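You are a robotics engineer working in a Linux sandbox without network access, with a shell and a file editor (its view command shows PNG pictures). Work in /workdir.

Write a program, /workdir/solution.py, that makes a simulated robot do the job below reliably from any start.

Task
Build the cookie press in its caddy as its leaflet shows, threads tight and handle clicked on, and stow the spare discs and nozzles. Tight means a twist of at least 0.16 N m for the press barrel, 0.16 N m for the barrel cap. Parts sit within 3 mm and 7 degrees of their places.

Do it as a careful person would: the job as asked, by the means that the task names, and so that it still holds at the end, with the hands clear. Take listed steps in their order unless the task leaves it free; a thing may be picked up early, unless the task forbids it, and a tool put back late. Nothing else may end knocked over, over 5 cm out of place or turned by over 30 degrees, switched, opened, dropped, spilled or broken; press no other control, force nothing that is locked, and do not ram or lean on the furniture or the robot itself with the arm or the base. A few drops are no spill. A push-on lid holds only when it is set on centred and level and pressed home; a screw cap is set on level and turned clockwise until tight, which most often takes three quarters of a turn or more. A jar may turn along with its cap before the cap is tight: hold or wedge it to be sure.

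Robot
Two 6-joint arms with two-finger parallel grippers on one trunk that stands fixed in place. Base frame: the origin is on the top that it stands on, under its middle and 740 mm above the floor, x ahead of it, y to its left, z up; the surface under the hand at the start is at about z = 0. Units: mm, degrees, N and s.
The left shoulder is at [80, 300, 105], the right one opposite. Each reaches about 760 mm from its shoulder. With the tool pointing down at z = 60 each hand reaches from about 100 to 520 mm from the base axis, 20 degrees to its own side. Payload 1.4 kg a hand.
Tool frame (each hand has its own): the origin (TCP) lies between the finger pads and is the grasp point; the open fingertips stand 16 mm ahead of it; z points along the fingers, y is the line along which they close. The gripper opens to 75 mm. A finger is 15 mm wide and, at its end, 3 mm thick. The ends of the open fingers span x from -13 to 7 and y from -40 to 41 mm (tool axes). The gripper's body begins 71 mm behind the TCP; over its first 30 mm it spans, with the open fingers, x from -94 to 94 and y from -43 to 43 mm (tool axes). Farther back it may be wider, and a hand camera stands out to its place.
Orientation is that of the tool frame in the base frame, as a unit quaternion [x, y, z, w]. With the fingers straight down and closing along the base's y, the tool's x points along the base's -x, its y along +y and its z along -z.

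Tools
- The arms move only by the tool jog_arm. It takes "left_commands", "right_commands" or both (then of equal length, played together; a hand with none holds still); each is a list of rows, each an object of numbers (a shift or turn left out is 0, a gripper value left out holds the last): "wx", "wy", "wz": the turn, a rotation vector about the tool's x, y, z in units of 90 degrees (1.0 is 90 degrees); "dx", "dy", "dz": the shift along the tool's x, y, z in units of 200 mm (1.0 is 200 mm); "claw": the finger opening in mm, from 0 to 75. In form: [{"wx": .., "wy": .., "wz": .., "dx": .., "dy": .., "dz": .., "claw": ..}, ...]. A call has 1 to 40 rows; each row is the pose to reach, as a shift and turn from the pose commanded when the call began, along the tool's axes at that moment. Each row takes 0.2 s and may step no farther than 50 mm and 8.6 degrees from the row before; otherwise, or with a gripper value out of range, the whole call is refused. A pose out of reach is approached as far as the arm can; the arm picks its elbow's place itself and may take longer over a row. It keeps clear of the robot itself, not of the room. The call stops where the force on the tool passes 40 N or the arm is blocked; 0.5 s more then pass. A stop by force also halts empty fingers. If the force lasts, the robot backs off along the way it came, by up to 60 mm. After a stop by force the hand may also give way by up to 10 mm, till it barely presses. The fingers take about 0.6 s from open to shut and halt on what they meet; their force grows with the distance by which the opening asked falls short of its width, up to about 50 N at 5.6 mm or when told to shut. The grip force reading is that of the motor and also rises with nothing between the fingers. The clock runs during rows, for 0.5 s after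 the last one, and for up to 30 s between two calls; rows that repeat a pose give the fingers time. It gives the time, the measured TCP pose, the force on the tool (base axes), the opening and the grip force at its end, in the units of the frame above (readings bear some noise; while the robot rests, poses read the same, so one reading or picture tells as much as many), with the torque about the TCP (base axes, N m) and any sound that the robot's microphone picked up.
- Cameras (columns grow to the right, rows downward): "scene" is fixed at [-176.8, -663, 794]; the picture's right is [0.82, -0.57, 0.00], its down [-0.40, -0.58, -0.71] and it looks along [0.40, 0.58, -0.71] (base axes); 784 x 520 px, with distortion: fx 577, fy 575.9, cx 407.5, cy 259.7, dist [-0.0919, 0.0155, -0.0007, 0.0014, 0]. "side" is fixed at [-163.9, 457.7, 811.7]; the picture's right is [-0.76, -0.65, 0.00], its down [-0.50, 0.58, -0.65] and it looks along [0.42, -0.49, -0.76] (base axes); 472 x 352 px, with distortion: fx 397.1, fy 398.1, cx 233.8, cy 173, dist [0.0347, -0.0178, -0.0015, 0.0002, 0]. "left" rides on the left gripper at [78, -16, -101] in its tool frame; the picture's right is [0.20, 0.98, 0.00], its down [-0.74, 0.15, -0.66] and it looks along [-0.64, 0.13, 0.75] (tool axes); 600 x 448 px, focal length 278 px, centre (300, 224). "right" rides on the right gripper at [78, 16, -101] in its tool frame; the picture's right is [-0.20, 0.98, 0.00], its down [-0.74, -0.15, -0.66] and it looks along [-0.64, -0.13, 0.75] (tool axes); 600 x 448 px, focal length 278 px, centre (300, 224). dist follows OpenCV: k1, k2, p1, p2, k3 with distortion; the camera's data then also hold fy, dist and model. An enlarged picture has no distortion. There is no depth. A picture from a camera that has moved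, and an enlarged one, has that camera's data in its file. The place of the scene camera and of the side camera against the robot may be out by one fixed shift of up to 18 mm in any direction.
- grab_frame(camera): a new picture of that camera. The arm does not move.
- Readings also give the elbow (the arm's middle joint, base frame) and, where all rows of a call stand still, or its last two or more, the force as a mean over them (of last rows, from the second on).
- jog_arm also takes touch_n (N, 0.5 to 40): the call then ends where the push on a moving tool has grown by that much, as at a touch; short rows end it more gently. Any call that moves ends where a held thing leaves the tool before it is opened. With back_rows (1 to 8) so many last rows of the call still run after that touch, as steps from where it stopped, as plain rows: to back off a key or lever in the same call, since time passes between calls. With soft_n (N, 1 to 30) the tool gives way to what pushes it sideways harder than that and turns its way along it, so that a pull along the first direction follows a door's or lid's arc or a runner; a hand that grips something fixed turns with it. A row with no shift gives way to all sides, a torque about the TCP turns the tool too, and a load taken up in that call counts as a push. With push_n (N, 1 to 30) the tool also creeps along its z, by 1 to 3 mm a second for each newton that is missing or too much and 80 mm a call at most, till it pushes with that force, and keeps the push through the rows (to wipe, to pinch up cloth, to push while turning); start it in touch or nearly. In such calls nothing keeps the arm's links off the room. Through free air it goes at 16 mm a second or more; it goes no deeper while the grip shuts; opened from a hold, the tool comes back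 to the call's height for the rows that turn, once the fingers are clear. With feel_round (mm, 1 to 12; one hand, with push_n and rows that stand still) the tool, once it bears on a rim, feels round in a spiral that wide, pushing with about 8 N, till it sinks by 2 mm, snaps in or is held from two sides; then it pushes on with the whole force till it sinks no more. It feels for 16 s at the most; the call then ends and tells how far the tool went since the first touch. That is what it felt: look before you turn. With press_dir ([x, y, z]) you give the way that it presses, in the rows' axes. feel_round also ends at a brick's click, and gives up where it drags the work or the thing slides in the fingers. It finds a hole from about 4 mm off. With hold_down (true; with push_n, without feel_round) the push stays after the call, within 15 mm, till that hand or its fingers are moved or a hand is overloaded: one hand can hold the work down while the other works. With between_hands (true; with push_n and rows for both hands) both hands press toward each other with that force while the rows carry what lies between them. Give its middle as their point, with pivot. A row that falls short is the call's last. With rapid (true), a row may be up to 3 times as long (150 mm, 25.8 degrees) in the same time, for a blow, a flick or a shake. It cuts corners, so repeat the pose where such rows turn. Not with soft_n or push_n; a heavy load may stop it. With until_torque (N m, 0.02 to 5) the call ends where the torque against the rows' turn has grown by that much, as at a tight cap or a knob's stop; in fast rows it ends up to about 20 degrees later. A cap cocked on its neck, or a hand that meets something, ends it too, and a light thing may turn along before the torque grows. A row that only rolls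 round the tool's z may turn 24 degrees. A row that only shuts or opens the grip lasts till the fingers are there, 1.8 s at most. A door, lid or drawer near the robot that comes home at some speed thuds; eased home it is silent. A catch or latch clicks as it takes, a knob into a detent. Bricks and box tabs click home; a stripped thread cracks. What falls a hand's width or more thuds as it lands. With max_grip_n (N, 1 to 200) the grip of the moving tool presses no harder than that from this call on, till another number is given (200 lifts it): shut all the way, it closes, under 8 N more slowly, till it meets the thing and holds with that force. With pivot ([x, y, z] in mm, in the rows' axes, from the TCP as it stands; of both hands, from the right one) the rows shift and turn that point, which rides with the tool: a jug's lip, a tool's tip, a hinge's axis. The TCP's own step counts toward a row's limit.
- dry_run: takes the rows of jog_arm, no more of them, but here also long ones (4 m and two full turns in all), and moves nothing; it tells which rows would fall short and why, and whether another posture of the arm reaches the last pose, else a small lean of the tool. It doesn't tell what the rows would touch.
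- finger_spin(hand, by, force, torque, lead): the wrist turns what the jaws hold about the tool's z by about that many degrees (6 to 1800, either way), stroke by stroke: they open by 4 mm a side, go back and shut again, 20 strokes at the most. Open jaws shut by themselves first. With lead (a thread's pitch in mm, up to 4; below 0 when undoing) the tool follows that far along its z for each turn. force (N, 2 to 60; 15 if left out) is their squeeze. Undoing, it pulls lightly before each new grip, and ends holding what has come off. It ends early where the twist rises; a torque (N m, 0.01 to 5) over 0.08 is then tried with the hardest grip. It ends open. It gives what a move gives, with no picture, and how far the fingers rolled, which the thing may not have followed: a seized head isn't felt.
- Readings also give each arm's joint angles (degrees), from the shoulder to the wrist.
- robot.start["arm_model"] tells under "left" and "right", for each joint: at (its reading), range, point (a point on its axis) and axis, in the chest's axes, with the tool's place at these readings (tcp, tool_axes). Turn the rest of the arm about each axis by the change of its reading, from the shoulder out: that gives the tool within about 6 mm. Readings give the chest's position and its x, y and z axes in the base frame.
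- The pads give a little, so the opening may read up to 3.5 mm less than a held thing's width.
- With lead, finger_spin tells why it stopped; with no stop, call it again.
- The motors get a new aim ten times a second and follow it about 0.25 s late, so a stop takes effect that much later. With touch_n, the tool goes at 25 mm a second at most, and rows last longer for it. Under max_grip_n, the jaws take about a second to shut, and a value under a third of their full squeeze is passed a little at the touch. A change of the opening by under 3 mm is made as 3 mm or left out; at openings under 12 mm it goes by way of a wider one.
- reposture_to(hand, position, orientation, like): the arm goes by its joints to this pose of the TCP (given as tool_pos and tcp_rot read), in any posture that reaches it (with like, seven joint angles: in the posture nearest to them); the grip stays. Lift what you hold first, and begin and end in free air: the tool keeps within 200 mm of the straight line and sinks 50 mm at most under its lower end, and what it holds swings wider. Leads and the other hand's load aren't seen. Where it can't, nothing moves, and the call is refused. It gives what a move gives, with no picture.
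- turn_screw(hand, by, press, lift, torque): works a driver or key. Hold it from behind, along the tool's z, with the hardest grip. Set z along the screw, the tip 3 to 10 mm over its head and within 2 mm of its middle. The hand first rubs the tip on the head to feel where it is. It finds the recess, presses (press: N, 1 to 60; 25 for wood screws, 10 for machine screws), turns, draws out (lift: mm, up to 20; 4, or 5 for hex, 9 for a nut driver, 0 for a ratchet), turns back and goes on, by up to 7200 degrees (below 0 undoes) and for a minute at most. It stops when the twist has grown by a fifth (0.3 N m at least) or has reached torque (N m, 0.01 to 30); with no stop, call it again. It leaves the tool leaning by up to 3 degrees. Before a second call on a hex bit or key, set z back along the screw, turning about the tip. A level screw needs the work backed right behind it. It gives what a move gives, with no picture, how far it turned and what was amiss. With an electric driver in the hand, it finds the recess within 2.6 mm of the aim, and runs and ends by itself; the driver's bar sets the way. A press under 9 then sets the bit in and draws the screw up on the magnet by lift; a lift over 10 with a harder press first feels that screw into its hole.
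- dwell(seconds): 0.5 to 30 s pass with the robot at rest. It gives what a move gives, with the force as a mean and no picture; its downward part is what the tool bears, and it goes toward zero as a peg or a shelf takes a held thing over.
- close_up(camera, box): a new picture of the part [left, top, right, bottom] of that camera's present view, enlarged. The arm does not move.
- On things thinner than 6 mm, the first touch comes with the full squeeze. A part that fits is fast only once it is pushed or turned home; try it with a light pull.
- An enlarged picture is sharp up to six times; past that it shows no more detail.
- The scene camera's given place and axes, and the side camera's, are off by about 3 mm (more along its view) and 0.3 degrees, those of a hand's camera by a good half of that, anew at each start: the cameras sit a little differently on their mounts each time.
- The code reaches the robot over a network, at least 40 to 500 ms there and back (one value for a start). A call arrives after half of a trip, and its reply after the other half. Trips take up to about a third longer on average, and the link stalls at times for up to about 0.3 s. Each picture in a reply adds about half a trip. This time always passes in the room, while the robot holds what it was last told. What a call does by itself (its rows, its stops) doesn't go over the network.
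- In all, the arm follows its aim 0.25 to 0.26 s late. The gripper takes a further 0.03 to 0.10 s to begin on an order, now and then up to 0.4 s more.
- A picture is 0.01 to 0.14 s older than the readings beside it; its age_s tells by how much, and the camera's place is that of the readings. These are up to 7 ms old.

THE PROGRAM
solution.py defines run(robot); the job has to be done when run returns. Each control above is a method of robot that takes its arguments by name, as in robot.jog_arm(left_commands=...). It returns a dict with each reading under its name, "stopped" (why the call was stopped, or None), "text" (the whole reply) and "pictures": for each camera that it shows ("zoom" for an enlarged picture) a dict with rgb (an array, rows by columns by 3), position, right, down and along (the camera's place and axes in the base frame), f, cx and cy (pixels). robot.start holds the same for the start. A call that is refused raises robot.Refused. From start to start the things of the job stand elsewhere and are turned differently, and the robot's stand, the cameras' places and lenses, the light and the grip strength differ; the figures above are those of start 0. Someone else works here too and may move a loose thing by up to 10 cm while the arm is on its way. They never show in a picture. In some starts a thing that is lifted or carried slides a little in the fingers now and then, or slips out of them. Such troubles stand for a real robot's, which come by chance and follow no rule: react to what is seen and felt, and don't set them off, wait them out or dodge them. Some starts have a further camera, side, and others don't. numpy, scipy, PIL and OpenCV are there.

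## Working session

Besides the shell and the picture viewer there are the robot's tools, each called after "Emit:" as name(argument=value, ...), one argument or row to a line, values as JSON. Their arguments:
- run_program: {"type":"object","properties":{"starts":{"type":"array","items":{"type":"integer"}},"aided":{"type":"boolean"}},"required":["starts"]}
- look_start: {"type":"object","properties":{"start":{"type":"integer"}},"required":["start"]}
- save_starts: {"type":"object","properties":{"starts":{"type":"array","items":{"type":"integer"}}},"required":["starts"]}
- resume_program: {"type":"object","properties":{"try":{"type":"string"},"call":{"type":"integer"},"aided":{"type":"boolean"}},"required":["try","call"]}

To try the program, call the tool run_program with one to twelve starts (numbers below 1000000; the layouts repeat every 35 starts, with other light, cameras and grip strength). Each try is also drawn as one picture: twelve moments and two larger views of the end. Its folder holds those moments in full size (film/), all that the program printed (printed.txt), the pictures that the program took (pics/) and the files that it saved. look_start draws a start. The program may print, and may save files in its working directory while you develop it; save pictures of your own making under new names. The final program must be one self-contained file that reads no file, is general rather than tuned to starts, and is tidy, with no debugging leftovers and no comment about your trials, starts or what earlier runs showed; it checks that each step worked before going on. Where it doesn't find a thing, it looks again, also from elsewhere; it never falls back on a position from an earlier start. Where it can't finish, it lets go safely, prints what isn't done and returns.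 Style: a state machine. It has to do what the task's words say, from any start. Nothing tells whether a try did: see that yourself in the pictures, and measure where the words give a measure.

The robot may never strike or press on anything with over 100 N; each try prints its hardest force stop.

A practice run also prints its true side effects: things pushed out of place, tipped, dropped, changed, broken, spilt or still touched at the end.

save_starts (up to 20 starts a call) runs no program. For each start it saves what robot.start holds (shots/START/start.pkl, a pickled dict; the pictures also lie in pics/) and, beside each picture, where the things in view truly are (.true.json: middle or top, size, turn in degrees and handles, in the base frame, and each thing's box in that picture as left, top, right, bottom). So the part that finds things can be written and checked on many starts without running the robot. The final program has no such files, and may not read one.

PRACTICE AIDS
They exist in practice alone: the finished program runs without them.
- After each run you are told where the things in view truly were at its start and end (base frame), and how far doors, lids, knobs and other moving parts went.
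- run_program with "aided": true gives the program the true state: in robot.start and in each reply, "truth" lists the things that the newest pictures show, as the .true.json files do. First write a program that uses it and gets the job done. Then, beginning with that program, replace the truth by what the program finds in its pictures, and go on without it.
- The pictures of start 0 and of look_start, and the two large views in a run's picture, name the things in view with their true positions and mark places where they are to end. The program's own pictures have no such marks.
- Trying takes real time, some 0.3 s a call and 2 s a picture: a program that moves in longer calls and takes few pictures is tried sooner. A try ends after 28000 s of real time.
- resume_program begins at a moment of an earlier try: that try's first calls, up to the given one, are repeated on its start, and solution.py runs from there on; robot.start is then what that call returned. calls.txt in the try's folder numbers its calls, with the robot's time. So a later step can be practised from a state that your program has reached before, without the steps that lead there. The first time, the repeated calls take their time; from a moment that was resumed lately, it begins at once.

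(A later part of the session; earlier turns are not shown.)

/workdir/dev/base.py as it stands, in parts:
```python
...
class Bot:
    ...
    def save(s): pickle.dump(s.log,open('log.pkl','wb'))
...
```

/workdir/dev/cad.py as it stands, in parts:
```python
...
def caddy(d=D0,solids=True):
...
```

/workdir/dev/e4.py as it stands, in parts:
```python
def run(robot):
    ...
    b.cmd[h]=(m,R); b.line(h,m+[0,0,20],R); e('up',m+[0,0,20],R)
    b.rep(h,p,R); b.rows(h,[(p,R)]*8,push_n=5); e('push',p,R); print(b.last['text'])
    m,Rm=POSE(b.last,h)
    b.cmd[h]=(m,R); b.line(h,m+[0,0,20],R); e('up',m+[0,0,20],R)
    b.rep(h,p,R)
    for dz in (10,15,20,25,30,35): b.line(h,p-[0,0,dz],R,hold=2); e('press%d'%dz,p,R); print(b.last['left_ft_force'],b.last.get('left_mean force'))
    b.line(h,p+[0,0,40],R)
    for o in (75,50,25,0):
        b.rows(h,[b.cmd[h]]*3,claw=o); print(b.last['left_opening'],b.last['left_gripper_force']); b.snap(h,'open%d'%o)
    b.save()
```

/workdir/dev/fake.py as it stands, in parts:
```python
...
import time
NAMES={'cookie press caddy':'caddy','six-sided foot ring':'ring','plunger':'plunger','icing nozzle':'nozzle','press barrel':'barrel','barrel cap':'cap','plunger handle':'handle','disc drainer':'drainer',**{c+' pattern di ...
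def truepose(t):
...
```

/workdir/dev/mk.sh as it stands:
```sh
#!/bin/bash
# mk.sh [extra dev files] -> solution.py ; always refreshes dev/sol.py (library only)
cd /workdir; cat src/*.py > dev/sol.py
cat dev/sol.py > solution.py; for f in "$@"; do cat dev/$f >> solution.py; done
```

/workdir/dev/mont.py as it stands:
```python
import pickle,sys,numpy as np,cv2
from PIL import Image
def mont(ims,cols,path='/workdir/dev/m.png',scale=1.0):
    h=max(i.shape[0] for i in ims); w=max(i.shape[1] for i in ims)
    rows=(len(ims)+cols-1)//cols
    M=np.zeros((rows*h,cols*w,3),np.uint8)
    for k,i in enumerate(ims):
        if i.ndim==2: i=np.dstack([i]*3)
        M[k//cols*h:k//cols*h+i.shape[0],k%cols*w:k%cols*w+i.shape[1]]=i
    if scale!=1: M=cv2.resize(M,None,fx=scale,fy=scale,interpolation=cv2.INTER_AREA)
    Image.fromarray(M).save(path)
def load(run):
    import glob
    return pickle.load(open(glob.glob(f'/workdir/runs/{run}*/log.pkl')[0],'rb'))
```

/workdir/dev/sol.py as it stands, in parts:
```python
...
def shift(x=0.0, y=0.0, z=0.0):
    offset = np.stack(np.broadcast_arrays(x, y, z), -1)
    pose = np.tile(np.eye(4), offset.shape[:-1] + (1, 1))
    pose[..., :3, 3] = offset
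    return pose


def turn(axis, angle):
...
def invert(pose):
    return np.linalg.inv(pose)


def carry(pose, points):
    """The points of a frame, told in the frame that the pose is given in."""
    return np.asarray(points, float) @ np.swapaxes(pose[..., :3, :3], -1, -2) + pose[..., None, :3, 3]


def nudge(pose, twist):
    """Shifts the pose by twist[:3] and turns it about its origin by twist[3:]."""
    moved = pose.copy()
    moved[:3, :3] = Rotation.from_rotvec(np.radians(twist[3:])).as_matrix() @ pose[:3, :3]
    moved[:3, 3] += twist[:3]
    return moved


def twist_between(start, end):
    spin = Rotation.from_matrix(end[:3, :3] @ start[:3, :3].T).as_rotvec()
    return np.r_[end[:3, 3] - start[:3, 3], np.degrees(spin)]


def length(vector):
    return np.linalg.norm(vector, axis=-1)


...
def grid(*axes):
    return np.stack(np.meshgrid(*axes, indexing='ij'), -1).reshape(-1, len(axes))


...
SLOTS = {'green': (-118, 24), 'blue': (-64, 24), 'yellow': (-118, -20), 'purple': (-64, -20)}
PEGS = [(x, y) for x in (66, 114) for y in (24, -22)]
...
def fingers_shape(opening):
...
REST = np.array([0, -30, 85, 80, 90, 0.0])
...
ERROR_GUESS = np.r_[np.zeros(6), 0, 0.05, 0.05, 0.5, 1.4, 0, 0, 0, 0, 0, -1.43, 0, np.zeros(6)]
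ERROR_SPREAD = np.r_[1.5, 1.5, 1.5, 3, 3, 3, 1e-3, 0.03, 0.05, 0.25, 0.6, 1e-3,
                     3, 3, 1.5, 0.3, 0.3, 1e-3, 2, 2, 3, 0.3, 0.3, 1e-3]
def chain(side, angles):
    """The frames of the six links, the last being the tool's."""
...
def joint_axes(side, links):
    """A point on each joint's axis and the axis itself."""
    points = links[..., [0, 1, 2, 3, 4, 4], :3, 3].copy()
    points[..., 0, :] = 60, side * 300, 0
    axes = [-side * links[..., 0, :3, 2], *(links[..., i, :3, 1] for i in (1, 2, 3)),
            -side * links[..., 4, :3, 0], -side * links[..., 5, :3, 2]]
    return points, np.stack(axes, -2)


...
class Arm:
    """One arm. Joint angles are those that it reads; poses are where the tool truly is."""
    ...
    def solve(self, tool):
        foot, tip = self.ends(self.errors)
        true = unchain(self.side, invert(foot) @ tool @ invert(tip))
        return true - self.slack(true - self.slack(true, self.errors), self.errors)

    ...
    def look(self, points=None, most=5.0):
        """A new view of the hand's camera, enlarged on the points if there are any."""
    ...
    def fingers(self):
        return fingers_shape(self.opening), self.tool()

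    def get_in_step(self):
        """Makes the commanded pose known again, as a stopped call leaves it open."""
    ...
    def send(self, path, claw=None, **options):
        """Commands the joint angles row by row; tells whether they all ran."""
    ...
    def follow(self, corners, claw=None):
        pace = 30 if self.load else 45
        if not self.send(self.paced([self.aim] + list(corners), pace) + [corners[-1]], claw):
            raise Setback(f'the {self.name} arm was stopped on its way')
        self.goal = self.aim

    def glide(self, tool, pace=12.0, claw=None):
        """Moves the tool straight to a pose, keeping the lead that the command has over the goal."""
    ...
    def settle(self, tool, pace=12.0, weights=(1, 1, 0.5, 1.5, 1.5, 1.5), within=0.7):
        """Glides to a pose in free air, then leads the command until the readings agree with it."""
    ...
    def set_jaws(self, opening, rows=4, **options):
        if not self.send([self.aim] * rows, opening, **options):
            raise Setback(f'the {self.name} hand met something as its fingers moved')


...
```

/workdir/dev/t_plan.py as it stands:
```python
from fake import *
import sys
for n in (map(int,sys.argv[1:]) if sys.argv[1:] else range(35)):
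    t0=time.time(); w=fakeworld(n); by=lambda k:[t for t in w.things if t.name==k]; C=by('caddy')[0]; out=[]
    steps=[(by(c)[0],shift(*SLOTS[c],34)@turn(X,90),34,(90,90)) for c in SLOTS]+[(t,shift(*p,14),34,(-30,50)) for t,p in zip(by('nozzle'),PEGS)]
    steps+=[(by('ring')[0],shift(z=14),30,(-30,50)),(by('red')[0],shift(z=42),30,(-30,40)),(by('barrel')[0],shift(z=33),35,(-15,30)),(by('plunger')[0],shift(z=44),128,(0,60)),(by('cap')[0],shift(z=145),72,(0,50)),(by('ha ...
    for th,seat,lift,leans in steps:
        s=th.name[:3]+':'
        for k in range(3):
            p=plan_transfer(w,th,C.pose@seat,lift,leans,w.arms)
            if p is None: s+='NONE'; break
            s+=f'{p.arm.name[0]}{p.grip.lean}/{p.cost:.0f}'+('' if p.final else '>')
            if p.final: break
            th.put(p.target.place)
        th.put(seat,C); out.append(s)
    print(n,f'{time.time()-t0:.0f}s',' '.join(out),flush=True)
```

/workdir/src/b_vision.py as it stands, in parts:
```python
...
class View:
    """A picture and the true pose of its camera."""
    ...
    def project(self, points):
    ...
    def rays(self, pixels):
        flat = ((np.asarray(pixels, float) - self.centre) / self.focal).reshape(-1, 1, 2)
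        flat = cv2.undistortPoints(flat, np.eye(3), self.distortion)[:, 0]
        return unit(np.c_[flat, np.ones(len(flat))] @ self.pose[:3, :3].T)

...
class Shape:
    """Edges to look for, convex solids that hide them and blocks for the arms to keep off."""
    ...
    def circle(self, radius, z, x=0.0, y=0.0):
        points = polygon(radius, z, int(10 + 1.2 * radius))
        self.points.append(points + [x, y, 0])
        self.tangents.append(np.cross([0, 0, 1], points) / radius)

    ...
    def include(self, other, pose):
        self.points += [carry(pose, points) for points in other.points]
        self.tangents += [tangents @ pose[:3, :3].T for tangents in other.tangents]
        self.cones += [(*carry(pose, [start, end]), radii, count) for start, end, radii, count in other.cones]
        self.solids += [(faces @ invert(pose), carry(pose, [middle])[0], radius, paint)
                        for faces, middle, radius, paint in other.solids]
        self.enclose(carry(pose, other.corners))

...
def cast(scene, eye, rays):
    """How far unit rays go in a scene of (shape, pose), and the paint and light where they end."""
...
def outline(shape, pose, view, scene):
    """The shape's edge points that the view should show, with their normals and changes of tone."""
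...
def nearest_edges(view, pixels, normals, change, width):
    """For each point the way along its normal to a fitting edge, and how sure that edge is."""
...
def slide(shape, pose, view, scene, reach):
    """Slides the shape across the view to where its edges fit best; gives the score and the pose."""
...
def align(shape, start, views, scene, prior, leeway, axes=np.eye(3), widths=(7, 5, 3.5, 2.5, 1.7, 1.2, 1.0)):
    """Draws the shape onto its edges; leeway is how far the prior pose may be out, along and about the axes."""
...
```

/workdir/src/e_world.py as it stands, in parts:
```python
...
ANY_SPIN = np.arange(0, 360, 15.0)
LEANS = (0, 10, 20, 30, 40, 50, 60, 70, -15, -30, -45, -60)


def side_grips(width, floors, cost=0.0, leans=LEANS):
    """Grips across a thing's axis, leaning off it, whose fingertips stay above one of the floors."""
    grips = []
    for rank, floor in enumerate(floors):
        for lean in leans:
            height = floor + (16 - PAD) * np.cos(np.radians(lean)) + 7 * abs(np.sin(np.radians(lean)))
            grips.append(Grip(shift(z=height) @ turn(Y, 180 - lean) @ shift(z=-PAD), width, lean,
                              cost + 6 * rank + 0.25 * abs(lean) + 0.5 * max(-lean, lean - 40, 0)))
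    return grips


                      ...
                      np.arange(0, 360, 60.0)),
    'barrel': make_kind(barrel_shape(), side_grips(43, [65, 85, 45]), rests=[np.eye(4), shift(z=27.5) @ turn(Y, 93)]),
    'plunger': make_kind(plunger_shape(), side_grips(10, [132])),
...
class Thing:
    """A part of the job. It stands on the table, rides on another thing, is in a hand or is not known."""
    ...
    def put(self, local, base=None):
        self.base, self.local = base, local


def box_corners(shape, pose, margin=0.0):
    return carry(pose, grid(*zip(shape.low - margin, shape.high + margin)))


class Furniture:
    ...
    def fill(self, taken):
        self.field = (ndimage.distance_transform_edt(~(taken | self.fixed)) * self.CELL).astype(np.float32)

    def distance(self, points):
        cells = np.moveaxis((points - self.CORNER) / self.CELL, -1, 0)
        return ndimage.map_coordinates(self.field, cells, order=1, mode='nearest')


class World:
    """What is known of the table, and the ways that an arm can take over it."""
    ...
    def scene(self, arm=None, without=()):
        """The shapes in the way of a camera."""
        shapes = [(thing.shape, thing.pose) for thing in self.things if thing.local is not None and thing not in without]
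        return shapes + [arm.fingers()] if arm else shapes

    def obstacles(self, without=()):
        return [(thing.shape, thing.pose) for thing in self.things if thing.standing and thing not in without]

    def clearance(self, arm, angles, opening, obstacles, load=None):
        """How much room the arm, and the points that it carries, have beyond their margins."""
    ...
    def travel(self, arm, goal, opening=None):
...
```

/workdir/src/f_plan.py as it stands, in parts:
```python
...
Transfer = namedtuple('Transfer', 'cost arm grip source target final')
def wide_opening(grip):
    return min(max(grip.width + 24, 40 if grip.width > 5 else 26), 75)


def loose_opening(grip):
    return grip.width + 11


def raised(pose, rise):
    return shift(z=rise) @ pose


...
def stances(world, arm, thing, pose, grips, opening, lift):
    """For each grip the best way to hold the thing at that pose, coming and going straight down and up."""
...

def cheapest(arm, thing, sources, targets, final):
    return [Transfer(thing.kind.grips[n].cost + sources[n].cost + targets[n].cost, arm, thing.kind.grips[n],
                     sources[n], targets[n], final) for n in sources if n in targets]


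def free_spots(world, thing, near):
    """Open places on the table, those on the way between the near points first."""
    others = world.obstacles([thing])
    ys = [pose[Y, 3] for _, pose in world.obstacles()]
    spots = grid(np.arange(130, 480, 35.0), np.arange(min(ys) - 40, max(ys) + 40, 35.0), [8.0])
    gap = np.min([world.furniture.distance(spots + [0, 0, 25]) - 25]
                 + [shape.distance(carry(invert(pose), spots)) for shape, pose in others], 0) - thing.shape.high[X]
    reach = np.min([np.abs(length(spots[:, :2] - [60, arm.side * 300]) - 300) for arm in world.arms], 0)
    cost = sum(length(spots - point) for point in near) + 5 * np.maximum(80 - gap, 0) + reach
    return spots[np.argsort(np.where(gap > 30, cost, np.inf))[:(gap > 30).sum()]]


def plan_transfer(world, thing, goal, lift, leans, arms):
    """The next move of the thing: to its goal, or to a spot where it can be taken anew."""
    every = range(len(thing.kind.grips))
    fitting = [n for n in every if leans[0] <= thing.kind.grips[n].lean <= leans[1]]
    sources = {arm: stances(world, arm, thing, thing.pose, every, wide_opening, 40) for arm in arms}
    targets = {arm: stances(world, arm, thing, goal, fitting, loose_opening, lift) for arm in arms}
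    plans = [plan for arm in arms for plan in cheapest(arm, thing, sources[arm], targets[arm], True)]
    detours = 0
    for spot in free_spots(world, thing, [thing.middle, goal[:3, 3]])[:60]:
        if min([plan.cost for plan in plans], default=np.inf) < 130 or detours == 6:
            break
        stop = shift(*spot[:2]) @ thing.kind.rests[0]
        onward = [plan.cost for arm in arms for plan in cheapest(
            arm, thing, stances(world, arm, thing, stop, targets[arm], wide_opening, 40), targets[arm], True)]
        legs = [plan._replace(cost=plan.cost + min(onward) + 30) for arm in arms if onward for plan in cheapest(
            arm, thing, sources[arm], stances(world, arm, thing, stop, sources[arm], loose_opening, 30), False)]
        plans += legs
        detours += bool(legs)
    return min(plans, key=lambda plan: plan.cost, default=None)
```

```bash
cd /workdir/src; sed -i 's/points = links\[..., \[0, 1, 2, 3, 4, 4\], :3, 3\].copy()/points = links[..., :3, 3][..., [0, 1, 2, 3, 4, 4], :]/' d_arm.py; cd ../dev; sed -i "s#^os.system.*#_s=''.join(open(f).read() for f in sorted(glob.glob('/workdir/src/*.py')))\nif open('/workdir/dev/sol.py').read()!=_s: open('/workdir/dev/sol.py','w').write(_s)#" util.py; python -c "import util"; export OMP_NUM_THREADS=1 OPENBLAS_NUM_THREADS=1
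(python t_plan.py $(seq 0 17) > o1.txt &  python t_plan.py $(seq 18 34) > o2.txt; wait; cat o1.txt o2.txt)
```

```text
0 7s gre:l90/22 blu:l90/20 yel:l90/18 pur:l90/18 noz:l0/47>r0/4 noz:r0/8 noz:r30/29 noz:l0/47>r0/6 rin:r0/11 red:r10/46 bar:r-60/126>r10/12 plu:r40/33 cap:r20/19 han:r30/23
1 9s gre:r90/15 blu:r90/15 yel:r90/13 pur:r90/17 noz:r0/5 noz:r40/39 noz:r0/6 noz:r0/6 rin:r0/7 red:r0/44 bar:NONE plu:r40/31 cap:r-15/80>r20/26 han:r30/25
2 6s gre:l90/10 blu:l90/9 yel:l90/19 pur:l90/11 noz:l20/24 noz:l30/25 noz:r0/12 noz:r0/10 rin:r0/11 red:l10/45 bar:l-45/109>r10/14 plu:r40/30 cap:r30/23 han:r30/23
3 6s gre:l90/10 blu:l90/9 yel:l90/8 pur:l90/9 noz:l0/11 noz:r0/10 noz:r0/8 noz:l10/14 rin:r0/10 red:l0/40 bar:r-45/117>l20/19 plu:r40/28 cap:l30/23 han:r30/30
4 5s gre:l90/10 blu:l90/10 yel:l90/8 pur:l90/10 noz:l0/13 noz:l0/10 noz:l20/19 noz:r0/9 rin:l0/11 red:l0/40 bar:r-45/120>r20/17 plu:r40/28 cap:l30/23 han:l50/47
5 5s gre:l90/12 blu:l90/11 yel:l90/10 pur:l90/12 noz:l0/13 noz:l20/20 noz:l0/10 noz:l0/11 rin:r0/10 red:l0/40 bar:r60/99>r20/17 plu:r40/29 cap:r30/28 han:r30/21
6 13s gre:l90/15 blu:l90/13 yel:r90/19 pur:l90/19 noz:l10/16 noz:r10/16 noz:NONE noz:r10/16 rin:r0/10 red:l10/45 bar:r50/92>r20/17 plu:r40/29 cap:r30/22 han:r30/29
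7 9s gre:l90/11 blu:l90/12 yel:l90/12 pur:l90/12 noz:l0/17 noz:l0/10 noz:l0/8 rin:r0/9 red:l0/42 bar:NONE plu:l40/30 cap:r20/34 han:r30/23
8 5s gre:r90/8 blu:r90/7 yel:r90/8 pur:r90/10 noz:r0/6 noz:r0/9 noz:r-15/34 noz:r0/18 rin:r40/42 red:r0/39 bar:r-60/139>r10/16 plu:r40/38 cap:r30/24 han:r30/25
9 8s gre:l90/13 blu:l90/13 yel:l90/11 pur:l90/13 noz:r20/21 noz:r0/10 noz:r30/28 noz:r0/8 rin:r0/10 red:l20/52 bar:l-60/144>r10/14 plu:r40/30 cap:r20/27 han:r30/22
10 6s gre:l90/9 blu:l90/7 yel:l90/8 pur:l90/7 noz:l40/40 noz:l0/8 noz:r0/12 noz:l0/15 rin:r0/10 red:l0/39 bar:r70/111>r10/15 plu:l50/44 cap:r20/21 han:r30/25
11 10s gre:r90/12 blu:r90/13 yel:r90/11 pur:r90/15 noz:r0/6 noz:r0/5 noz:r20/18 noz:r0/5 rin:r0/8 red:r0/44 bar:NONE plu:r40/29 cap:r-30/101>r20/24 han:r30/23
12 6s gre:l90/8 blu:l90/9 yel:l90/7 pur:l90/8 noz:l10/17 noz:l0/12 noz:l10/15 noz:l0/11 rin:l0/12 red:l0/39 bar:r60/107>r20/18 plu:r40/36 cap:l30/26 han:r30/21
13 6s gre:l90/9 blu:l90/9 yel:l90/8 pur:l90/9 noz:r0/9 noz:l0/11 noz:r0/6 noz:r0/12 rin:r0/11 red:l0/40 bar:r-45/111>r20/16 plu:l40/32 cap:r0/60>r30/22 han:r30/29
14 5s gre:l90/11 blu:l90/10 yel:l90/9 pur:l90/11 noz:l10/14 noz:r0/8 noz:l20/30 noz:r20/20 rin:r0/13 red:l0/42 bar:r-45/115>r20/15 plu:r40/31 cap:l30/22 han:r30/22
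15 5s gre:l90/13 blu:l90/14 yel:l90/11 pur:l90/14 noz:l30/31 noz:r0/3 noz:r0/8 noz:l40/32 rin:r0/8 red:l20/51 bar:r-45/113>r20/18 plu:r40/40 cap:r20/19 han:l40/28
16 13s gre:l90/13 blu:l90/14 yel:l90/11 pur:l90/12 noz:l20/23 noz:l20/26 noz:l30/30 noz:NONE rin:r0/12 red:l10/44 bar:l-45/116>r20/19 plu:r40/36 cap:r30/24 han:r30/22
17 6s gre:l90/14 blu:l90/11 yel:l90/11 pur:l90/11 noz:l30/35 noz:l0/7 noz:l-30/50 noz:l0/7 rin:r0/11 red:l0/39 bar:r50/94>r20/17 plu:r40/29 cap:l30/27 han:r30/27
18 5s gre:l90/14 blu:l90/11 yel:l90/11 pur:l90/11 noz:l0/9 noz:l0/7 noz:l20/19 noz:l0/7 rin:r0/12 red:l0/39 bar:r-45/110>r20/16 plu:l40/33 cap:l20/26 han:r30/22
19 5s gre:l90/10 blu:l90/10 yel:l90/10 pur:l90/11 noz:l0/8 noz:l0/7 noz:l-30/48 noz:l0/9 rin:r30/35 red:l0/39 bar:l50/103>l10/14 plu:l40/30 cap:l30/27 han:r50/40
20 5s gre:r90/17 blu:r90/17 yel:r90/14 pur:r90/18 noz:r0/5 noz:r0/5 noz:r30/25 noz:r40/34 rin:r0/12 red:r10/45 bar:r60/97>r10/15 plu:r40/32 cap:r20/27 han:r30/28
21 7s gre:l90/9 blu:l90/9 yel:l90/9 pur:l90/11 noz:l0/8 noz:l0/10 noz:l10/14 noz:l20/17 rin:l0/11 red:l0/40 bar:NONE plu:l40/29 cap:r30/22 han:l30/24
22 6s gre:l90/10 blu:l90/9 yel:l90/8 pur:l90/10 noz:l10/17 noz:r0/11 noz:r0/5 noz:r20/23 rin:r0/14 red:l0/41 bar:r60/125>r10/14 plu:r40/32 cap:r-15/72>r20/20 han:r30/24
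23 10s gre:l90/18 blu:l90/17 yel:r90/16 pur:l90/18 noz:r40/34 noz:r40/38 noz:r0/3 noz:r0/5 rin:NONE red:r0/44 bar:NONE plu:r40/34 cap:r30/24 han:r30/32
24 5s gre:r90/7 blu:r90/8 yel:r90/8 pur:r90/10 noz:r10/13 noz:r30/27 noz:r0/7 noz:r0/10 rin:r0/8 red:r0/37 bar:r-45/108>r10/11 plu:r40/32 cap:r20/23 han:r30/26
25 5s gre:l90/12 blu:l90/10 yel:l90/11 pur:l90/10 noz:l20/18 noz:l0/5 noz:l0/7 noz:l0/6 rin:r0/21 red:l0/37 bar:r-45/111>r20/17 plu:r40/40 cap:r30/23 han:r30/26
26 5s gre:l90/15 blu:l90/16 yel:r90/17 pur:r90/19 noz:l30/29 noz:r0/10 noz:r0/12 noz:l40/40 rin:r-15/26 red:l20/52 bar:r60/100>r10/16 plu:r40/33 cap:r20/24 han:r30/23
27 4s gre:r90/7 blu:r90/8 yel:r90/9 pur:r90/6 noz:r0/8 noz:r0/9 noz:r0/12 noz:r0/10 rin:r30/31 red:r0/40 bar:r-45/114>r20/18 plu:r60/56 cap:r20/22 han:r30/26
28 7s gre:l90/14 blu:l90/14 yel:l90/12 pur:l90/14 noz:l30/24 noz:r0/12 noz:r0/4 noz:r20/22 rin:r0/14 red:l20/51 bar:r-60/122>r10/15 plu:NONE cap:r20/26 han:r30/22
29 10s gre:l90/15 blu:l90/13 yel:r90/14 pur:l90/15 noz:r0/11 noz:r40/46 noz:r30/34 noz:r-15/24 rin:r0/12 red:r0/44 bar:NONE plu:r40/45 cap:r30/25 han:r0/70>r30/31
30 5s gre:l90/11 blu:l90/11 yel:l90/9 pur:l90/11 noz:l20/20 noz:l20/27 noz:r0/5 noz:l20/24 rin:r0/12 red:l0/43 bar:r-45/108>r20/16 plu:r40/38 cap:l30/23 han:r30/20
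31 10s gre:l90/8 blu:l90/8 yel:l90/8 pur:l90/8 noz:l0/11 noz:r0/13 noz:l20/21 noz:r0/6 rin:r0/11 red:l0/40 bar:NONE plu:r40/32 cap:l30/21 han:r30/29
32 6s gre:l90/15 blu:l90/16 yel:l90/12 pur:l90/15 noz:r0/17 noz:l40/40 noz:l40/70>r0/4 noz:l0/42>r0/9 rin:r10/17 red:l20/52 bar:r-45/101>r10/12 plu:r40/29 cap:r20/29 han:r30/30
33 5s gre:l90/11 blu:l90/13 yel:l90/10 pur:l90/12 noz:r0/6 noz:r0/11 noz:r0/8 noz:r0/4 rin:r0/11 red:l20/53 bar:r50/103>r10/16 plu:r40/29 cap:r20/21 han:r30/25
34 9s gre:l90/12 blu:l90/11 yel:l90/10 pur:l90/11 noz:l20/20 noz:r0/14 noz:r0/6 noz:r0/8 rin:r0/13 red:l0/44 bar:NONE plu:r30/118>r40/36 cap:l30/24 han:r30/22
```

```bash
cd /workdir/src
python - <<'EOF'
s=open('f_plan.py').read()
i=s.index("def cheapest("); j=s.index("def free_spots(")
s=s[:i]+s[j:]
i=s.index("def plan_transfer(")
s=s[:i]+'''def stops_for(world, thing, goal):
    """Poses on the table where the thing could be set down on its way: upright first, then lying too."""
    spots = free_spots(world, thing, [thing.middle, goal[:3, 3]])
    upright, *lying = thing.kind.rests
    for spot in spots[:12]:
        yield shift(*spot[:2]) @ upright
    for number, spot in enumerate(spots[:90:2]):
        for rest in [upright] + lying:
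            pose = turn(Z, 137.0 * number) @ rest
            pose = shift(*spot[:2] - carry(pose, [thing.shape.middle])[0, :2]) @ pose
            skin = carry(pose, thing.kind.skin)
            if all(shape.distance(carry(invert(at), skin)).min() > 25 for shape, at in world.obstacles([thing])):
                yield pose


def plan_transfer(world, thing, goal, lift, leans):
    """The next move of the thing: to its goal, or to a stop where it can be taken anew."""
    grips = thing.kind.grips

    def holds(pose, numbers, opening, rise):
        return {(arm, number): stance for arm in world.arms
                for number, stance in stances(world, arm, thing, pose, numbers, opening, rise).items()}

    sources = holds(thing.pose, range(len(grips)), wide_opening, 40)
    targets = holds(goal, [n for n, grip in enumerate(grips) if leans[0] <= grip.lean <= leans[1]], loose_opening, lift)
    onward = {hold: (stance.cost + grips[hold[1]].cost, stance, True) for hold, stance in targets.items()}
    stops, poses, best, patience = [], stops_for(world, thing, goal), None, 8
    while sources and targets and patience:
        for stop in stops + stops:
            rest = min([stance.cost + onward[hold][0] for hold, stance in stop.items() if hold in onward], default=np.inf)
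            for hold, stance in stop.items():
                cost = stance.cost + grips[hold[1]].cost + 40 + rest
                if cost < onward.get(hold, [np.inf])[0]:
                    onward[hold] = cost, stance, False
        best = min((Transfer(stance.cost + onward[hold][0], hold[0], grips[hold[1]], stance, *onward[hold][1:])
                    for hold, stance in sources.items() if hold in onward), key=lambda plan: plan.cost, default=None)
        pose = next(poses, None)
        if pose is None or (best and best.final and best.cost < 80):
            break
        stops.append(holds(pose, range(len(grips)), wide_opening, 40))
        patience -= best is not None
    return best


'''
s=s.replace("    return spots[np.argsort(np.where(gap > 30, cost, np.inf))[:(gap > 30).sum()]]","    return spots[gap > 30][np.argsort(cost[gap > 30])]")
open('f_plan.py','w').write(s)
s=open('e_world.py').read()
s=s.replace("LEANS = (0, 10, 20, 30, 40, 50, 60, 70, -15, -30, -45, -60)","LEANS = (0, 10, 20, 30, 40, 50, 60, 70, -15, -30, -45, -60)\nLYING_LEANS = (90, 110, -90)")
s=s.replace("cost + 6 * rank + 0.25 * abs(lean) + 0.5 * max(-lean, lean - 40, 0)))","cost + 6 * rank + 0.25 * min(abs(lean), 60) + 0.3 * np.clip(max(-lean, lean - 40), 0, 30)))")
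s=s.replace("side_grips(43, [65, 85, 45]), rests=","side_grips(43, [65, 85, 45]) + side_grips(43, [50], leans=LYING_LEANS),\n                        rests=")
open('e_world.py','w').write(s)
EOF
cat > g_sight.py <<'EOF'
# ---------------------------------------------------------------- looking about

RESTING = (12, 12, 1.5, 0.5, 0.5, 10)


def relocate(shape, pose, view, scene, reach=20.0, turns=(0,), leeway=RESTING):
    """Fits a thing that should rest about at that pose."""
    middle = carry(pose, [shape.middle])[0]
    turned = [shift(*middle) @ turn(Z, angle) @ shift(*-middle) @ pose for angle in turns]
    start = max((slide(shape, guess, view, scene, reach) for guess in turned), key=lambda found: found[0])[1]
    ray = carry(start, [shape.middle])[0] - view.eye
    if ray[Z] < -0.3 * length(ray):
        start = shift(*ray * (pose[Z, 3] - start[Z, 3]) / ray[Z]) @ start
    prior = start.copy()
    prior[Z, 3] = pose[Z, 3]
    return align(shape, start, [view], scene, prior, leeway)


def levelled(seen, rest):
    """The rest pose, moved over the table to where the thing is seen."""
    spin = (seen[:3, :3] @ rest[:3, :3].T)[:2, :2]
    pose = turn(Z, np.degrees(np.arctan2(spin[1, 0] - spin[0, 1], np.trace(spin)))) @ rest
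    pose[:2, 3] = seen[:2, 3]
    return pose


class Lookout:
    """Postures from which an arm's camera can look at the table."""

    def __init__(self, world, arm):
        self.world, self.arm = world, arm
        angles = world.random.uniform([-115, -45, 45, 35, 40, -110], [115, 50, 140, 83, 140, 110], (16000, 6))
        tools = chain(arm.side, angles)[:, 5]
        self.angles = angles[(tools[:, Z, 3] > 70) & (tools[:, Z, 3] < 400) & (tools[:, Z, Z] < -0.35)]
        self.view = View(arm.picture, np.eye(4))
        pixels = grid(np.arange(0, self.view.size[1], 8), np.arange(0, self.view.size[0], 8))[:, ::-1]
        hidden = np.isfinite(cast([(fingers_shape(75), invert(arm.lens))], np.zeros(3), self.view.rays(pixels))[0])
        hidden = hidden.reshape(-1, len(range(0, self.view.size[0], 8)))
        self.open_sight = cv2.resize((~ndimage.binary_dilation(hidden)).astype(np.uint8), tuple(self.view.size)) > 0

    def sharpness(self, points, angles=None):
        """For each posture and point: 0 if the point is out of sight, and nearer 1 the better it is seen."""
        cameras = self.arm.tool(self.angles if angles is None else angles) @ self.arm.lens
        pixels = self.view.project(carry(invert(cameras), points))
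        sight = points - cameras[:, None, :3, 3]
        steep = -sight[..., Z] / length(sight)
        shown = self.view.holds(pixels, 25) & self.view.pick(self.open_sight, pixels)
        return shown * np.clip(2.5 * steep - 0.4, 0, 1) * np.minimum(300 / length(sight), 1)

    def go(self, merit):
        """Moves to the best posture that can be reached; tells whether there was one."""
        merit = merit - 1e-4 * merit.max() * length((self.angles - self.arm.angles) * World.JOINT_LEVERS)
        for batch in np.array_split(np.argsort(-merit), len(merit) // 200)[:15]:
            batch = batch[merit[batch] > 0]
            if not len(batch):
                break
            for best in batch[self.world.clearance(self.arm, self.angles[batch], 75, self.world.obstacles()) > 12][:3]:
                try:
                    self.world.travel(self.arm, self.angles[best], 75)
                    self.arm.send([self.arm.aim])
                    return True
                except Setback:
                    continue
        return False

    def novelty(self, visited):
        """Nearer 1 the more a posture differs from those visited."""
        if not len(visited):
            return np.ones(len(self.angles))
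        return np.minimum(length((self.angles[:, None] - visited) * [1, 1, 1, 1, 1, 0.5]).min(1) / 70, 1)


class Calibration:
    """A Kalman filter over both arms' errors and the caddy's place, fed with views of the caddy."""

    def __init__(self, arms, caddy):
        self.arms, self.caddy = arms, caddy
        self.spread = np.diag(np.r_[ERROR_SPREAD, ERROR_SPREAD, 20, 20, 5] ** 2)

    def forget_caddy(self):
        self.spread[-3:] = self.spread[:, -3:] = 0
        self.spread[-3:, -3:] = np.diag([60, 60, 20]) ** 2

    def update(self, arm, view, fit):
        in_camera = invert(view.pose) @ fit.pose
        size = len(ERROR_GUESS)
        first = size * self.arms.index(arm)
        used = np.r_[first:first + size, -3:0]

        def caddy_pose(step):
            return nudge(self.caddy.pose, np.r_[step[-3:-1], 0, 0, 0, step[-1]])

        def miss(step):
            return twist_between(caddy_pose(step), arm.tool(errors=arm.errors + step[first:first + size]) @ arm.lens @ in_camera)

        step = np.zeros(len(self.spread))
        for _ in range(2):
            now, slopes = miss(step), np.zeros((6, len(step)))
            slopes[:, used] = np.transpose([(miss(step + 0.01 * way) - now) * 100 for way in np.eye(len(step))[used]])
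            by_joints = slopes[:, first:first + 6] * [0.1, 0.04, 0.04, 0.08, 0.1, 0.1]
            noise = 4 * fit.spread + by_joints @ by_joints.T + np.diag([0.3, 0.3, 0.3, 0.05, 0.05, 0.05]) ** 2
            weight = invert(slopes @ self.spread @ slopes.T + noise)
            surprise = slopes @ step - now
            gain = self.spread @ slopes.T @ weight
            step = gain @ surprise
        if surprise @ weight @ surprise > 40:
            return False
        self.spread = self.spread - gain @ slopes @ self.spread
        self.caddy.put(caddy_pose(step))
        for other, change in zip(self.arms, step[:-3].reshape(2, -1)):
            other.errors = other.errors + change
        return True


EOF
cat > ../dev/proto.py <<'EOF'
import pickle
from PIL import Image
np.set_printoptions(suppress=True,linewidth=200,precision=1)
NAMES={'cookie press caddy':'caddy','six-sided foot ring':'ring','plunger':'plunger','icing nozzle':'nozzle','press barrel':'barrel','barrel cap':'cap','plunger handle':'handle','disc drainer':'drainer',**{c+' pattern disc':c for c in('red',*SLOTS)}}
def truepose(t):
    k=NAMES[t['name']]; c=np.array(t['centre']); R=turn(Z,t['yaw'])
    if k in SLOTS or k=='red': return shift(*c)@R@turn(X,t['tilt'])
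    if k=='drainer': return shift(c[0],c[1],0)@R
    return shift(*c)@R@turn(Y,t['tilt'])@shift(z=-t['size'][2]/2)
NPIC=[0]
def shot(tag,v,items,scene):
    im=(255*(np.clip(v.rgb,0,255)/255)**0.7).astype(np.uint8)
    for sh,T in items:
        P,n,e=outline(sh,T,v,[x for x in scene+items if x[0] is not sh])
        if len(P):
            uv=v.project(carry(T,P))
            for p,ok in zip(uv,nearest_edges(v,uv,n,e,0.8)[1]>0.5): cv2.circle(im,tuple((p*8).round().astype(int)),8,(0,255,0) if ok else (255,0,255),-1,cv2.LINE_AA,3)
    cv2.putText(im,f'{NPIC[0]} {tag}',(5,18),0,0.6,(0,0,255),2); Image.fromarray(im).save(f'd{NPIC[0]:03d}.jpg',quality=88); NPIC[0]+=1
class P:
    def __init__(s,robot):
        s.robot=robot; s.arms=[Arm(robot,'left',1),Arm(robot,'right',-1)]; s.things=[]
        for t in robot.start['truth']:
            if NAMES.get(t['name'],'drainer')!='drainer': th=Thing(NAMES[t['name']]); th.put(truepose(t)); s.things.append(th)
        d=Thing('drainer'); d.put(s.by('red').pose@shift(0,45,-18)); s.things.append(d); s.caddy=s.by('caddy')
        s.w=World(s.arms,s.things); s.look={a:Lookout(s.w,a) for a in s.arms}
    def by(s,k): return [t for t in s.things if t.name==k][0]
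    def truth(s,name):
        T={t['name']:t for t in s.robot.grab_frame(camera='scene')['truth']}; C=truepose(T['cookie press caddy'])
        for n,t in T.items():
            if NAMES.get(n)==name and name!='nozzle': print('   TRUTH',name,(invert(C)@truepose(t))[:3,3],'tilt',t['tilt'],'yaw',t['yaw'],'caddy',T['cookie press caddy']['centre'],T['cookie press caddy']['yaw'],{k:v for k,v in t.items() if k not in('name','centre','size','yaw','tilt','box','foot_top_z')})
    def setup(s):
        for a in s.arms:
            a.get_in_step(); T=a.tool(); a.glide(shift(z=140-T[2,3])@T,30); a.glide(shift(min(T[0,3],370),T[1,3],290)@turn(Y,140),30); a.follow([REST])
        cal=Calibration(s.arms,s.caddy); pts=carry(s.caddy.pose,grid(np.linspace(-140,140,6),[-45,45],[14]))
        for a in s.arms:
            seen=[]
            for k in range(5):
                L=s.look[a]; ok=L.go(L.sharpness(pts).mean(1)*L.novelty(seen)); seen.append(a.angles)
                v=a.look(box_corners(s.caddy.shape,s.caddy.pose,45 if k==0 else 15)); sc=s.w.scene(a,[s.caddy])
                f=relocate(s.caddy.shape,s.caddy.pose,v,sc,45 if k<2 else 15,range(-8,9,2) if k<2 else(0,),(15,15,15,4,4,5))
                print('cal',a.name,a.angles.round(),twist_between(s.caddy.pose,f.pose),round(f.match,2),f.match>0.5 and cal.update(a,v,f))
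            s.w.travel(a,REST); print(a.errors)
        F=s.w.furniture; Pl=F.places; cy=s.caddy.pose[1,3]; x0=max([480]+[t.middle[0]+50 for t in s.things if abs(t.middle[1]-cy)<220])
        F.fill((np.abs(Pl[...,1]-cy)<200)&(Pl[...,2]<250)&(Pl[...,0]>x0+0.58*Pl[...,2]))
    def use(s,arm):
        for a in s.arms:
            if a is not arm and np.abs(a.goal-REST).max()>1: s.w.travel(a,REST)
    def pick(s,th,arm,grip,st):
        s.use(arm); s.w.travel(arm,arm.solve(raised(st.place@grip.pose,st.rise)),wide_opening(grip)); arm.send([arm.aim])
        v=arm.look(box_corners(th.shape,st.place,20),4); sc=s.w.scene(arm,[th]); f=relocate(th.shape,st.place,v,sc); shot('pick '+th.name,v,[(th.shape,f.pose)],sc)
        print('pick',th.name,arm.name,grip.lean,twist_between(st.place,f.pose),round(f.match,2))
        tool=f.pose@grip.pose; arm.settle(raised(tool,0.8*st.rise)); arm.settle(raised(tool,14)); arm.settle(tool,7)
        arm.set_jaws(0,6); print('   grip',arm.opening,arm.reading[arm.name+'_gripper_force'],twist_between(tool,arm.tool()),arm.force)
        th.put(invert(grip.pose),arm); arm.load=th; arm.glide(raised(tool,st.rise),15)
    def inhand(s,arm,v,th,sc):
        tool=arm.tool(); f=align(th.shape,th.pose,[v],sc,th.pose,(4,0.7,4,0.7,4,0.7),tool[:3,:3]); new=invert(tool)@f.pose
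        print('   inhand',twist_between(th.local,new),round(f.match,2)); th.local=new; return f
    def assembly(s):
        sh=Shape(); sh.include(s.caddy.shape,np.eye(4)); parts=[t for t in s.things if t.base is s.caddy]
        for t in parts: sh.include(t.shape,t.local)
        return sh,parts+[s.caddy]
    def sight(s,arm,th,seat,mouth,C):
        sh,parts=s.assembly(); pts=np.vstack([box_corners(th.shape,th.pose,8),(C@seat)[:3,3]+grid([-55,55],[-55,55],[mouth-10])])
        v=arm.look(pts); sc=s.w.scene(arm,parts); f=relocate(sh,C,v,sc,12,leeway=(4,4,2,.6,.6,1.5))
        print('   caddy',twist_between(C,f.pose),round(f.match,2)); g=s.inhand(arm,v,th,[(sh,f.pose),arm.fingers()]); shot('aim '+th.name,v,[(sh,f.pose),(th.shape,g.pose)],[arm.fingers()]); return f.pose
    def place(s,th,arm,grip,st,seat,mouth,over=5):
        seat=invert(s.caddy.pose)@st.place; s.w.travel(arm,arm.solve(raised(st.place@invert(th.local),st.rise))); arm.send([arm.aim])
        C=s.sight(arm,th,seat,mouth,s.caddy.pose); arm.settle(raised(C@seat@invert(th.local),mouth+7))
        C=s.sight(arm,th,seat,mouth,C); tool=C@seat@invert(th.local); arm.settle(raised(tool,mouth+3),5); print('   settled',twist_between(raised(tool,mouth+3),arm.tool()))
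        for z in([mouth-5] if mouth>20 else [])+[3,-over]:
            arm.glide(raised(tool,z),6 if z>mouth-10 or z<0 else 10); print('   down',z,twist_between(tool,arm.tool()),arm.force,arm.torque,[v for k,v in arm.reading.items() if 'sound' in k])
        return C,seat,tool
    def release(s,th,arm,grip,st,tool):
        arm.glide(raised(tool,max(arm.tool()[2,3]-tool[2,3],0)-1.5)); arm.set_jaws(loose_opening(grip)); arm.load=None; arm.glide(raised(tool,st.rise),15)
    def verify(s,th,arm,C,seat):
        th.put(seat,s.caddy); arm.set_jaws(75); sh,parts=s.assembly(); v=arm.look(np.vstack([box_corners(th.shape,C@seat,35)])); f=relocate(sh,C,v,[arm.fingers()],10,leeway=(4,4,2,.6,.6,1.5))
        s.caddy.put(levelled(f.pose,s.caddy.pose)); sc=[(t.shape,f.pose@(t.local if t is not s.caddy else np.eye(4))) for t in parts if t is not th]+[arm.fingers()]
        g=align(th.shape,f.pose@seat,[v],sc,f.pose@seat,(3,3,4,4,4,4)); print('   verify',twist_between(f.pose@seat,g.pose),round(g.match,2),round(f.match,2),'local',(invert(f.pose)@g.pose)[:3,3]); shot('ver '+th.name,v,[(th.shape,g.pose)],sc); s.truth(th.name)
    def bring(s,th,seat,mouth,leans):
        while True:
            p=plan_transfer(s.w,th,s.caddy.pose@seat,mouth+20,leans); s.pick(th,p.arm,p.grip,p.source); arm=p.arm
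            if p.final: return p,*s.place(th,arm,p.grip,p.target,seat,mouth)
            st=p.target; s.w.travel(arm,arm.solve(raised(st.place@invert(th.local),st.rise))); v=arm.look(box_corners(th.shape,th.pose,10)); g=s.inhand(arm,v,th,[arm.fingers()]); shot('stage',v,[(th.shape,g.pose)],[arm.fingers()])
            tool=st.place@invert(th.local); arm.settle(raised(tool,12)); arm.glide(raised(tool,-4),5); print('   set',twist_between(tool,arm.tool()),arm.force); s.release(th,arm,p.grip,st,tool); th.put(st.place)
    def simple(s,th,seat,mouth,leans):
        p,C,seat,tool=s.bring(th,seat,mouth,leans); s.release(th,p.arm,p.grip,p.target,tool); s.verify(th,p.arm,C,seat)
EOF
cat > ../dev/x2.py <<'EOF'
def run(robot):
    s=P(robot); s.setup()
    for c in('green','purple'): s.simple(s.by(c),shift(*SLOTS[c],34)@turn(X,90),14,(90,90))
    s.simple(s.by('nozzle'),shift(*PEGS[0],14),14,(-30,50))
    s.simple(s.by('ring'),shift(z=14),9,(-30,50))
    s.simple(s.by('red'),shift(z=42),3,(-30,40))
    s.simple(s.by('barrel'),shift(z=35),8,(-15,30))
EOF
cd ..; dev/mk.sh proto.py x2.py
```

```text
(no output)
```

Emit:
run_program(
  starts=[3],
  aided=true,
)

```text
start 3: the program ran to its end; ended at 408 s after 280 calls; force stops 0; side effects: none; picture: runs/011_start3/film.png
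truly, at the start (base frame, mm): cookie press caddy middle [291.0, -5.0, 14.0], turned -90.0 degrees; six-sided foot ring middle [239.0, -229.0, 14.0], turned 105.0 degrees; red pattern disc middle [316.0, 228.0, 18.0], turned -87.0 degrees; green pattern disc middle [413.0, 201.0, 26.0], turned -87.0 degrees; blue pattern disc middle [364.0, 259.0, 26.0], turned -87.0 degrees; yellow pattern disc middle [368.0, 199.0, 26.0], turned -87.0 degrees; purple pattern disc middle [409.0, 261.0, 26.0], turned -87.0 degrees; plunger middle [442.0, -271.0, 80.0], turned 145.0 degrees; icing nozzle middle [366.0, 325.0, 20.0], turned -14.0 degrees; icing nozzle middle [114.0, 94.0, 20.0], turned 97.0 degrees; icing nozzle middle [187.0, 64.0, 20.0], turned 130.0 degrees; icing nozzle middle [408.0, 380.0, 20.0], turned 161.0 degrees; press barrel middle [404.0, 42.0, 25.0], turned -92.0 degrees; barrel cap middle [117.0, -100.0, 9.0], turned 146.0 degrees; plunger handle middle [199.0, -346.0, 14.0], turned -18.0 degrees; disc drainer middle [361.0, 230.0, 10.0], turned -87.0 degrees
truly, at the end (base frame, mm): cookie press caddy middle [291.0, -5.0, 14.0], turned -90.0 degrees; six-sided foot ring middle [291.0, -5.0, 28.0], turned 151.0 degrees; red pattern disc middle [291.0, -5.0, 41.0], turned -121.0 degrees; green pattern disc middle [314.0, 112.0, 34.0], turned -89.0 degrees; blue pattern disc middle [367.0, 259.0, 26.0], turned -87.0 degrees; yellow pattern disc middle [371.0, 199.0, 26.0], turned -87.0 degrees; purple pattern disc middle [270.0, 57.0, 34.0], turned -89.0 degrees; plunger middle [442.0, -271.0, 80.0], turned 145.0 degrees; icing nozzle middle [316.0, -72.0, 34.0], turned -74.0 degrees; icing nozzle middle [114.0, 94.0, 20.0], turned 97.0 degrees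; icing nozzle middle [187.0, 64.0, 20.0], turned 130.0 degrees; icing nozzle middle [408.0, 380.0, 20.0], turned 161.0 degrees; press barrel middle [291.0, -5.0, 101.0], turned 118.0 degrees; barrel cap middle [117.0, -100.0, 9.0], turned 146.0 degrees; plunger handle middle [199.0, -346.0, 14.0], turned -18.0 degrees; disc drainer middle [364.0, 231.0, 10.0], turned -87.0 degrees
erify [ 0.3 -0.1  0.3  0.3 -0.3 -0. ] 0.8 0.78 local [66.1 24.3 14.3]
pick ring left 30 [ 3.6 -2.  -1.8  0.1  0.3 -1.4] 0.64
   grip 51.1 50.9 [-0.1  1.  -3.2  0.4 -0.2  0. ] [ 0.3 -0.8  0.4]
   caddy [ 0.8 -2.  -0.8  0.1 -1.7  0.1] 0.48
   inhand [-2.1  0.3 -2.3  0.2  3.2  0.1] 0.46
   caddy [ 1.  -0.8 -0.1 -0.1  0.4 -0.2] 0.55
   inhand [-0.4  0.1 -1.7 -0.5 -2.6 -0. ] 0.5
   settled [-0.4 -0.8 -1.1  0.  -0.2 -0.2]
   down 3 [-0.5  0.1  8.9  0.  -0.1 -0. ] [0.3 1.9 6.9] [-0.2  0.1 -0.1] []
   down -5 [-0.8  0.8  7.7 -0.4 -0.5 -0.1] [-1.4  1.8  7.2] [ 0.   0.1 -0. ] []
   verify [-0.  -0.4 -0.2 -0.2  0.1  1.3] 0.52 0.61 local [ 0.4 -0.  13.8]
   TRUTH ring [ 1.  0. 14.] tilt 0 yaw 150.0 caddy [291.0, -5.0, 14.0] -90.0 {}
pick red left 0 [10.2 -1.  -0.5  0.  -0.1 -4. ] 0.69
   grip 38.4 50.9 [-0.1  0.1 -2.1 -0.2  0.1  0. ] [ 0.4 -0.2  0.2]
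   caddy [-1.  -0.3 -0.3  0.1 -0.2 -0.1] 0.5
   inhand [-1.7  0.6 -0.5  0.1 -1.2  0. ] 0.67
   caddy [-0.3 -0.  -0.2  0.   0.1 -0. ] 0.49
   inhand [ 0.3  0.1 -0.4  0.1  0.3  0. ] 0.68
   settled [ 0.6  0.2 -0.  -0.1 -0.   0.1]
   down 3 [ 0.   0.9  3.4 -0.1  0.1  0.1] [ 0.5 -0.2  1.5] [-0. -0. -0.] []
   down -5 [-0.1  0.7  2.9 -0.1  0.1  0.1] [ 4.  -3.7  7. ] [-0. -0.  0.] []
   verify [ 0.3 -0.5 -1.2 -0.5 -0.  -0. ] 0.7 0.58 local [ 0.5  0.3 40.8]
   TRUTH red [ 1.  0. 41.] tilt 0 yaw -126.0 caddy [291.0, -5.0, 14.0] -90.0 {}
pick barrel left 90 [ 9.  -2.1 -0.1 -0.   0.  -0.6] 0.79
   grip 41.2 51.3 [-0.2  0.2 -1.7  0.3  0.3  0. ] [-1.1  1.   0.1]
   inhand [-1.2  0.3 -2.   0.   0.1 -0. ] 0.76
   set [-0.1 -0.2 -0.1  0.2 -0.  -0. ] [0.8 0.8 4.9]
pick barrel left 60 [-0.4 -1.3  1.1 -0.   0.   0.3] 0.79
   grip 41.2 51.1 [-0.1 -0.1 -0.9 -0.1 -0.   0. ] [ 0.3  0.2 -0.4]
   inhand [ 0.4  0.3 -0.2 -0.1  0.1  0.2] 0.77
   set [ 0.3 -1.6  0.9 -0.8 -0.2 -0. ] [ 1.   0.3 -0.4]
pick barrel left 20 [ 0.5 -0.7 -0.4 -0.  -0.3  4.4] 0.75
   grip 41.5 50.7 [ 0.3 -0.1 -0.1 -0.  -0.2 -0.1] [ 0.2 -0.7  1.5]
   caddy [ 2.1  0.6  0.2  0.2 -0.5  0.3] 0.64
   inhand [-0.   0.1  1.2  0.   2.2  0. ] 0.76
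   caddy [-1.3 -1.  -0.4 -0.3 -0.1 -0.4] 0.59
   inhand [-0.  -0.  -0.1 -0.1 -0.1  0. ] 0.76
   settled [ 0.   0.1  0.8  0.1 -0.2  0.1]
   down 3 [ 0.4  0.1  4.6  0.1 -0.2  0.1] [-0.1 -0.6 -0.3] [0. 0. 0.] []
   down -5 [ 2.3 -0.2  3.3 -0.4 -0.9 -0.2] [-0.3  0.6  2.2] [0.1 0.1 0. ] []
   verify [ 0.2 -0.2  0.6 -0.2 -0.3  0. ] 0.76 0.74 local [ 0.2  0.2 35.6]
   TRUTH barrel [ 0.   0.  38.5] tilt 0 yaw 118.0 caddy [291.0, -5.0, 14.0] -90.0 {}
```

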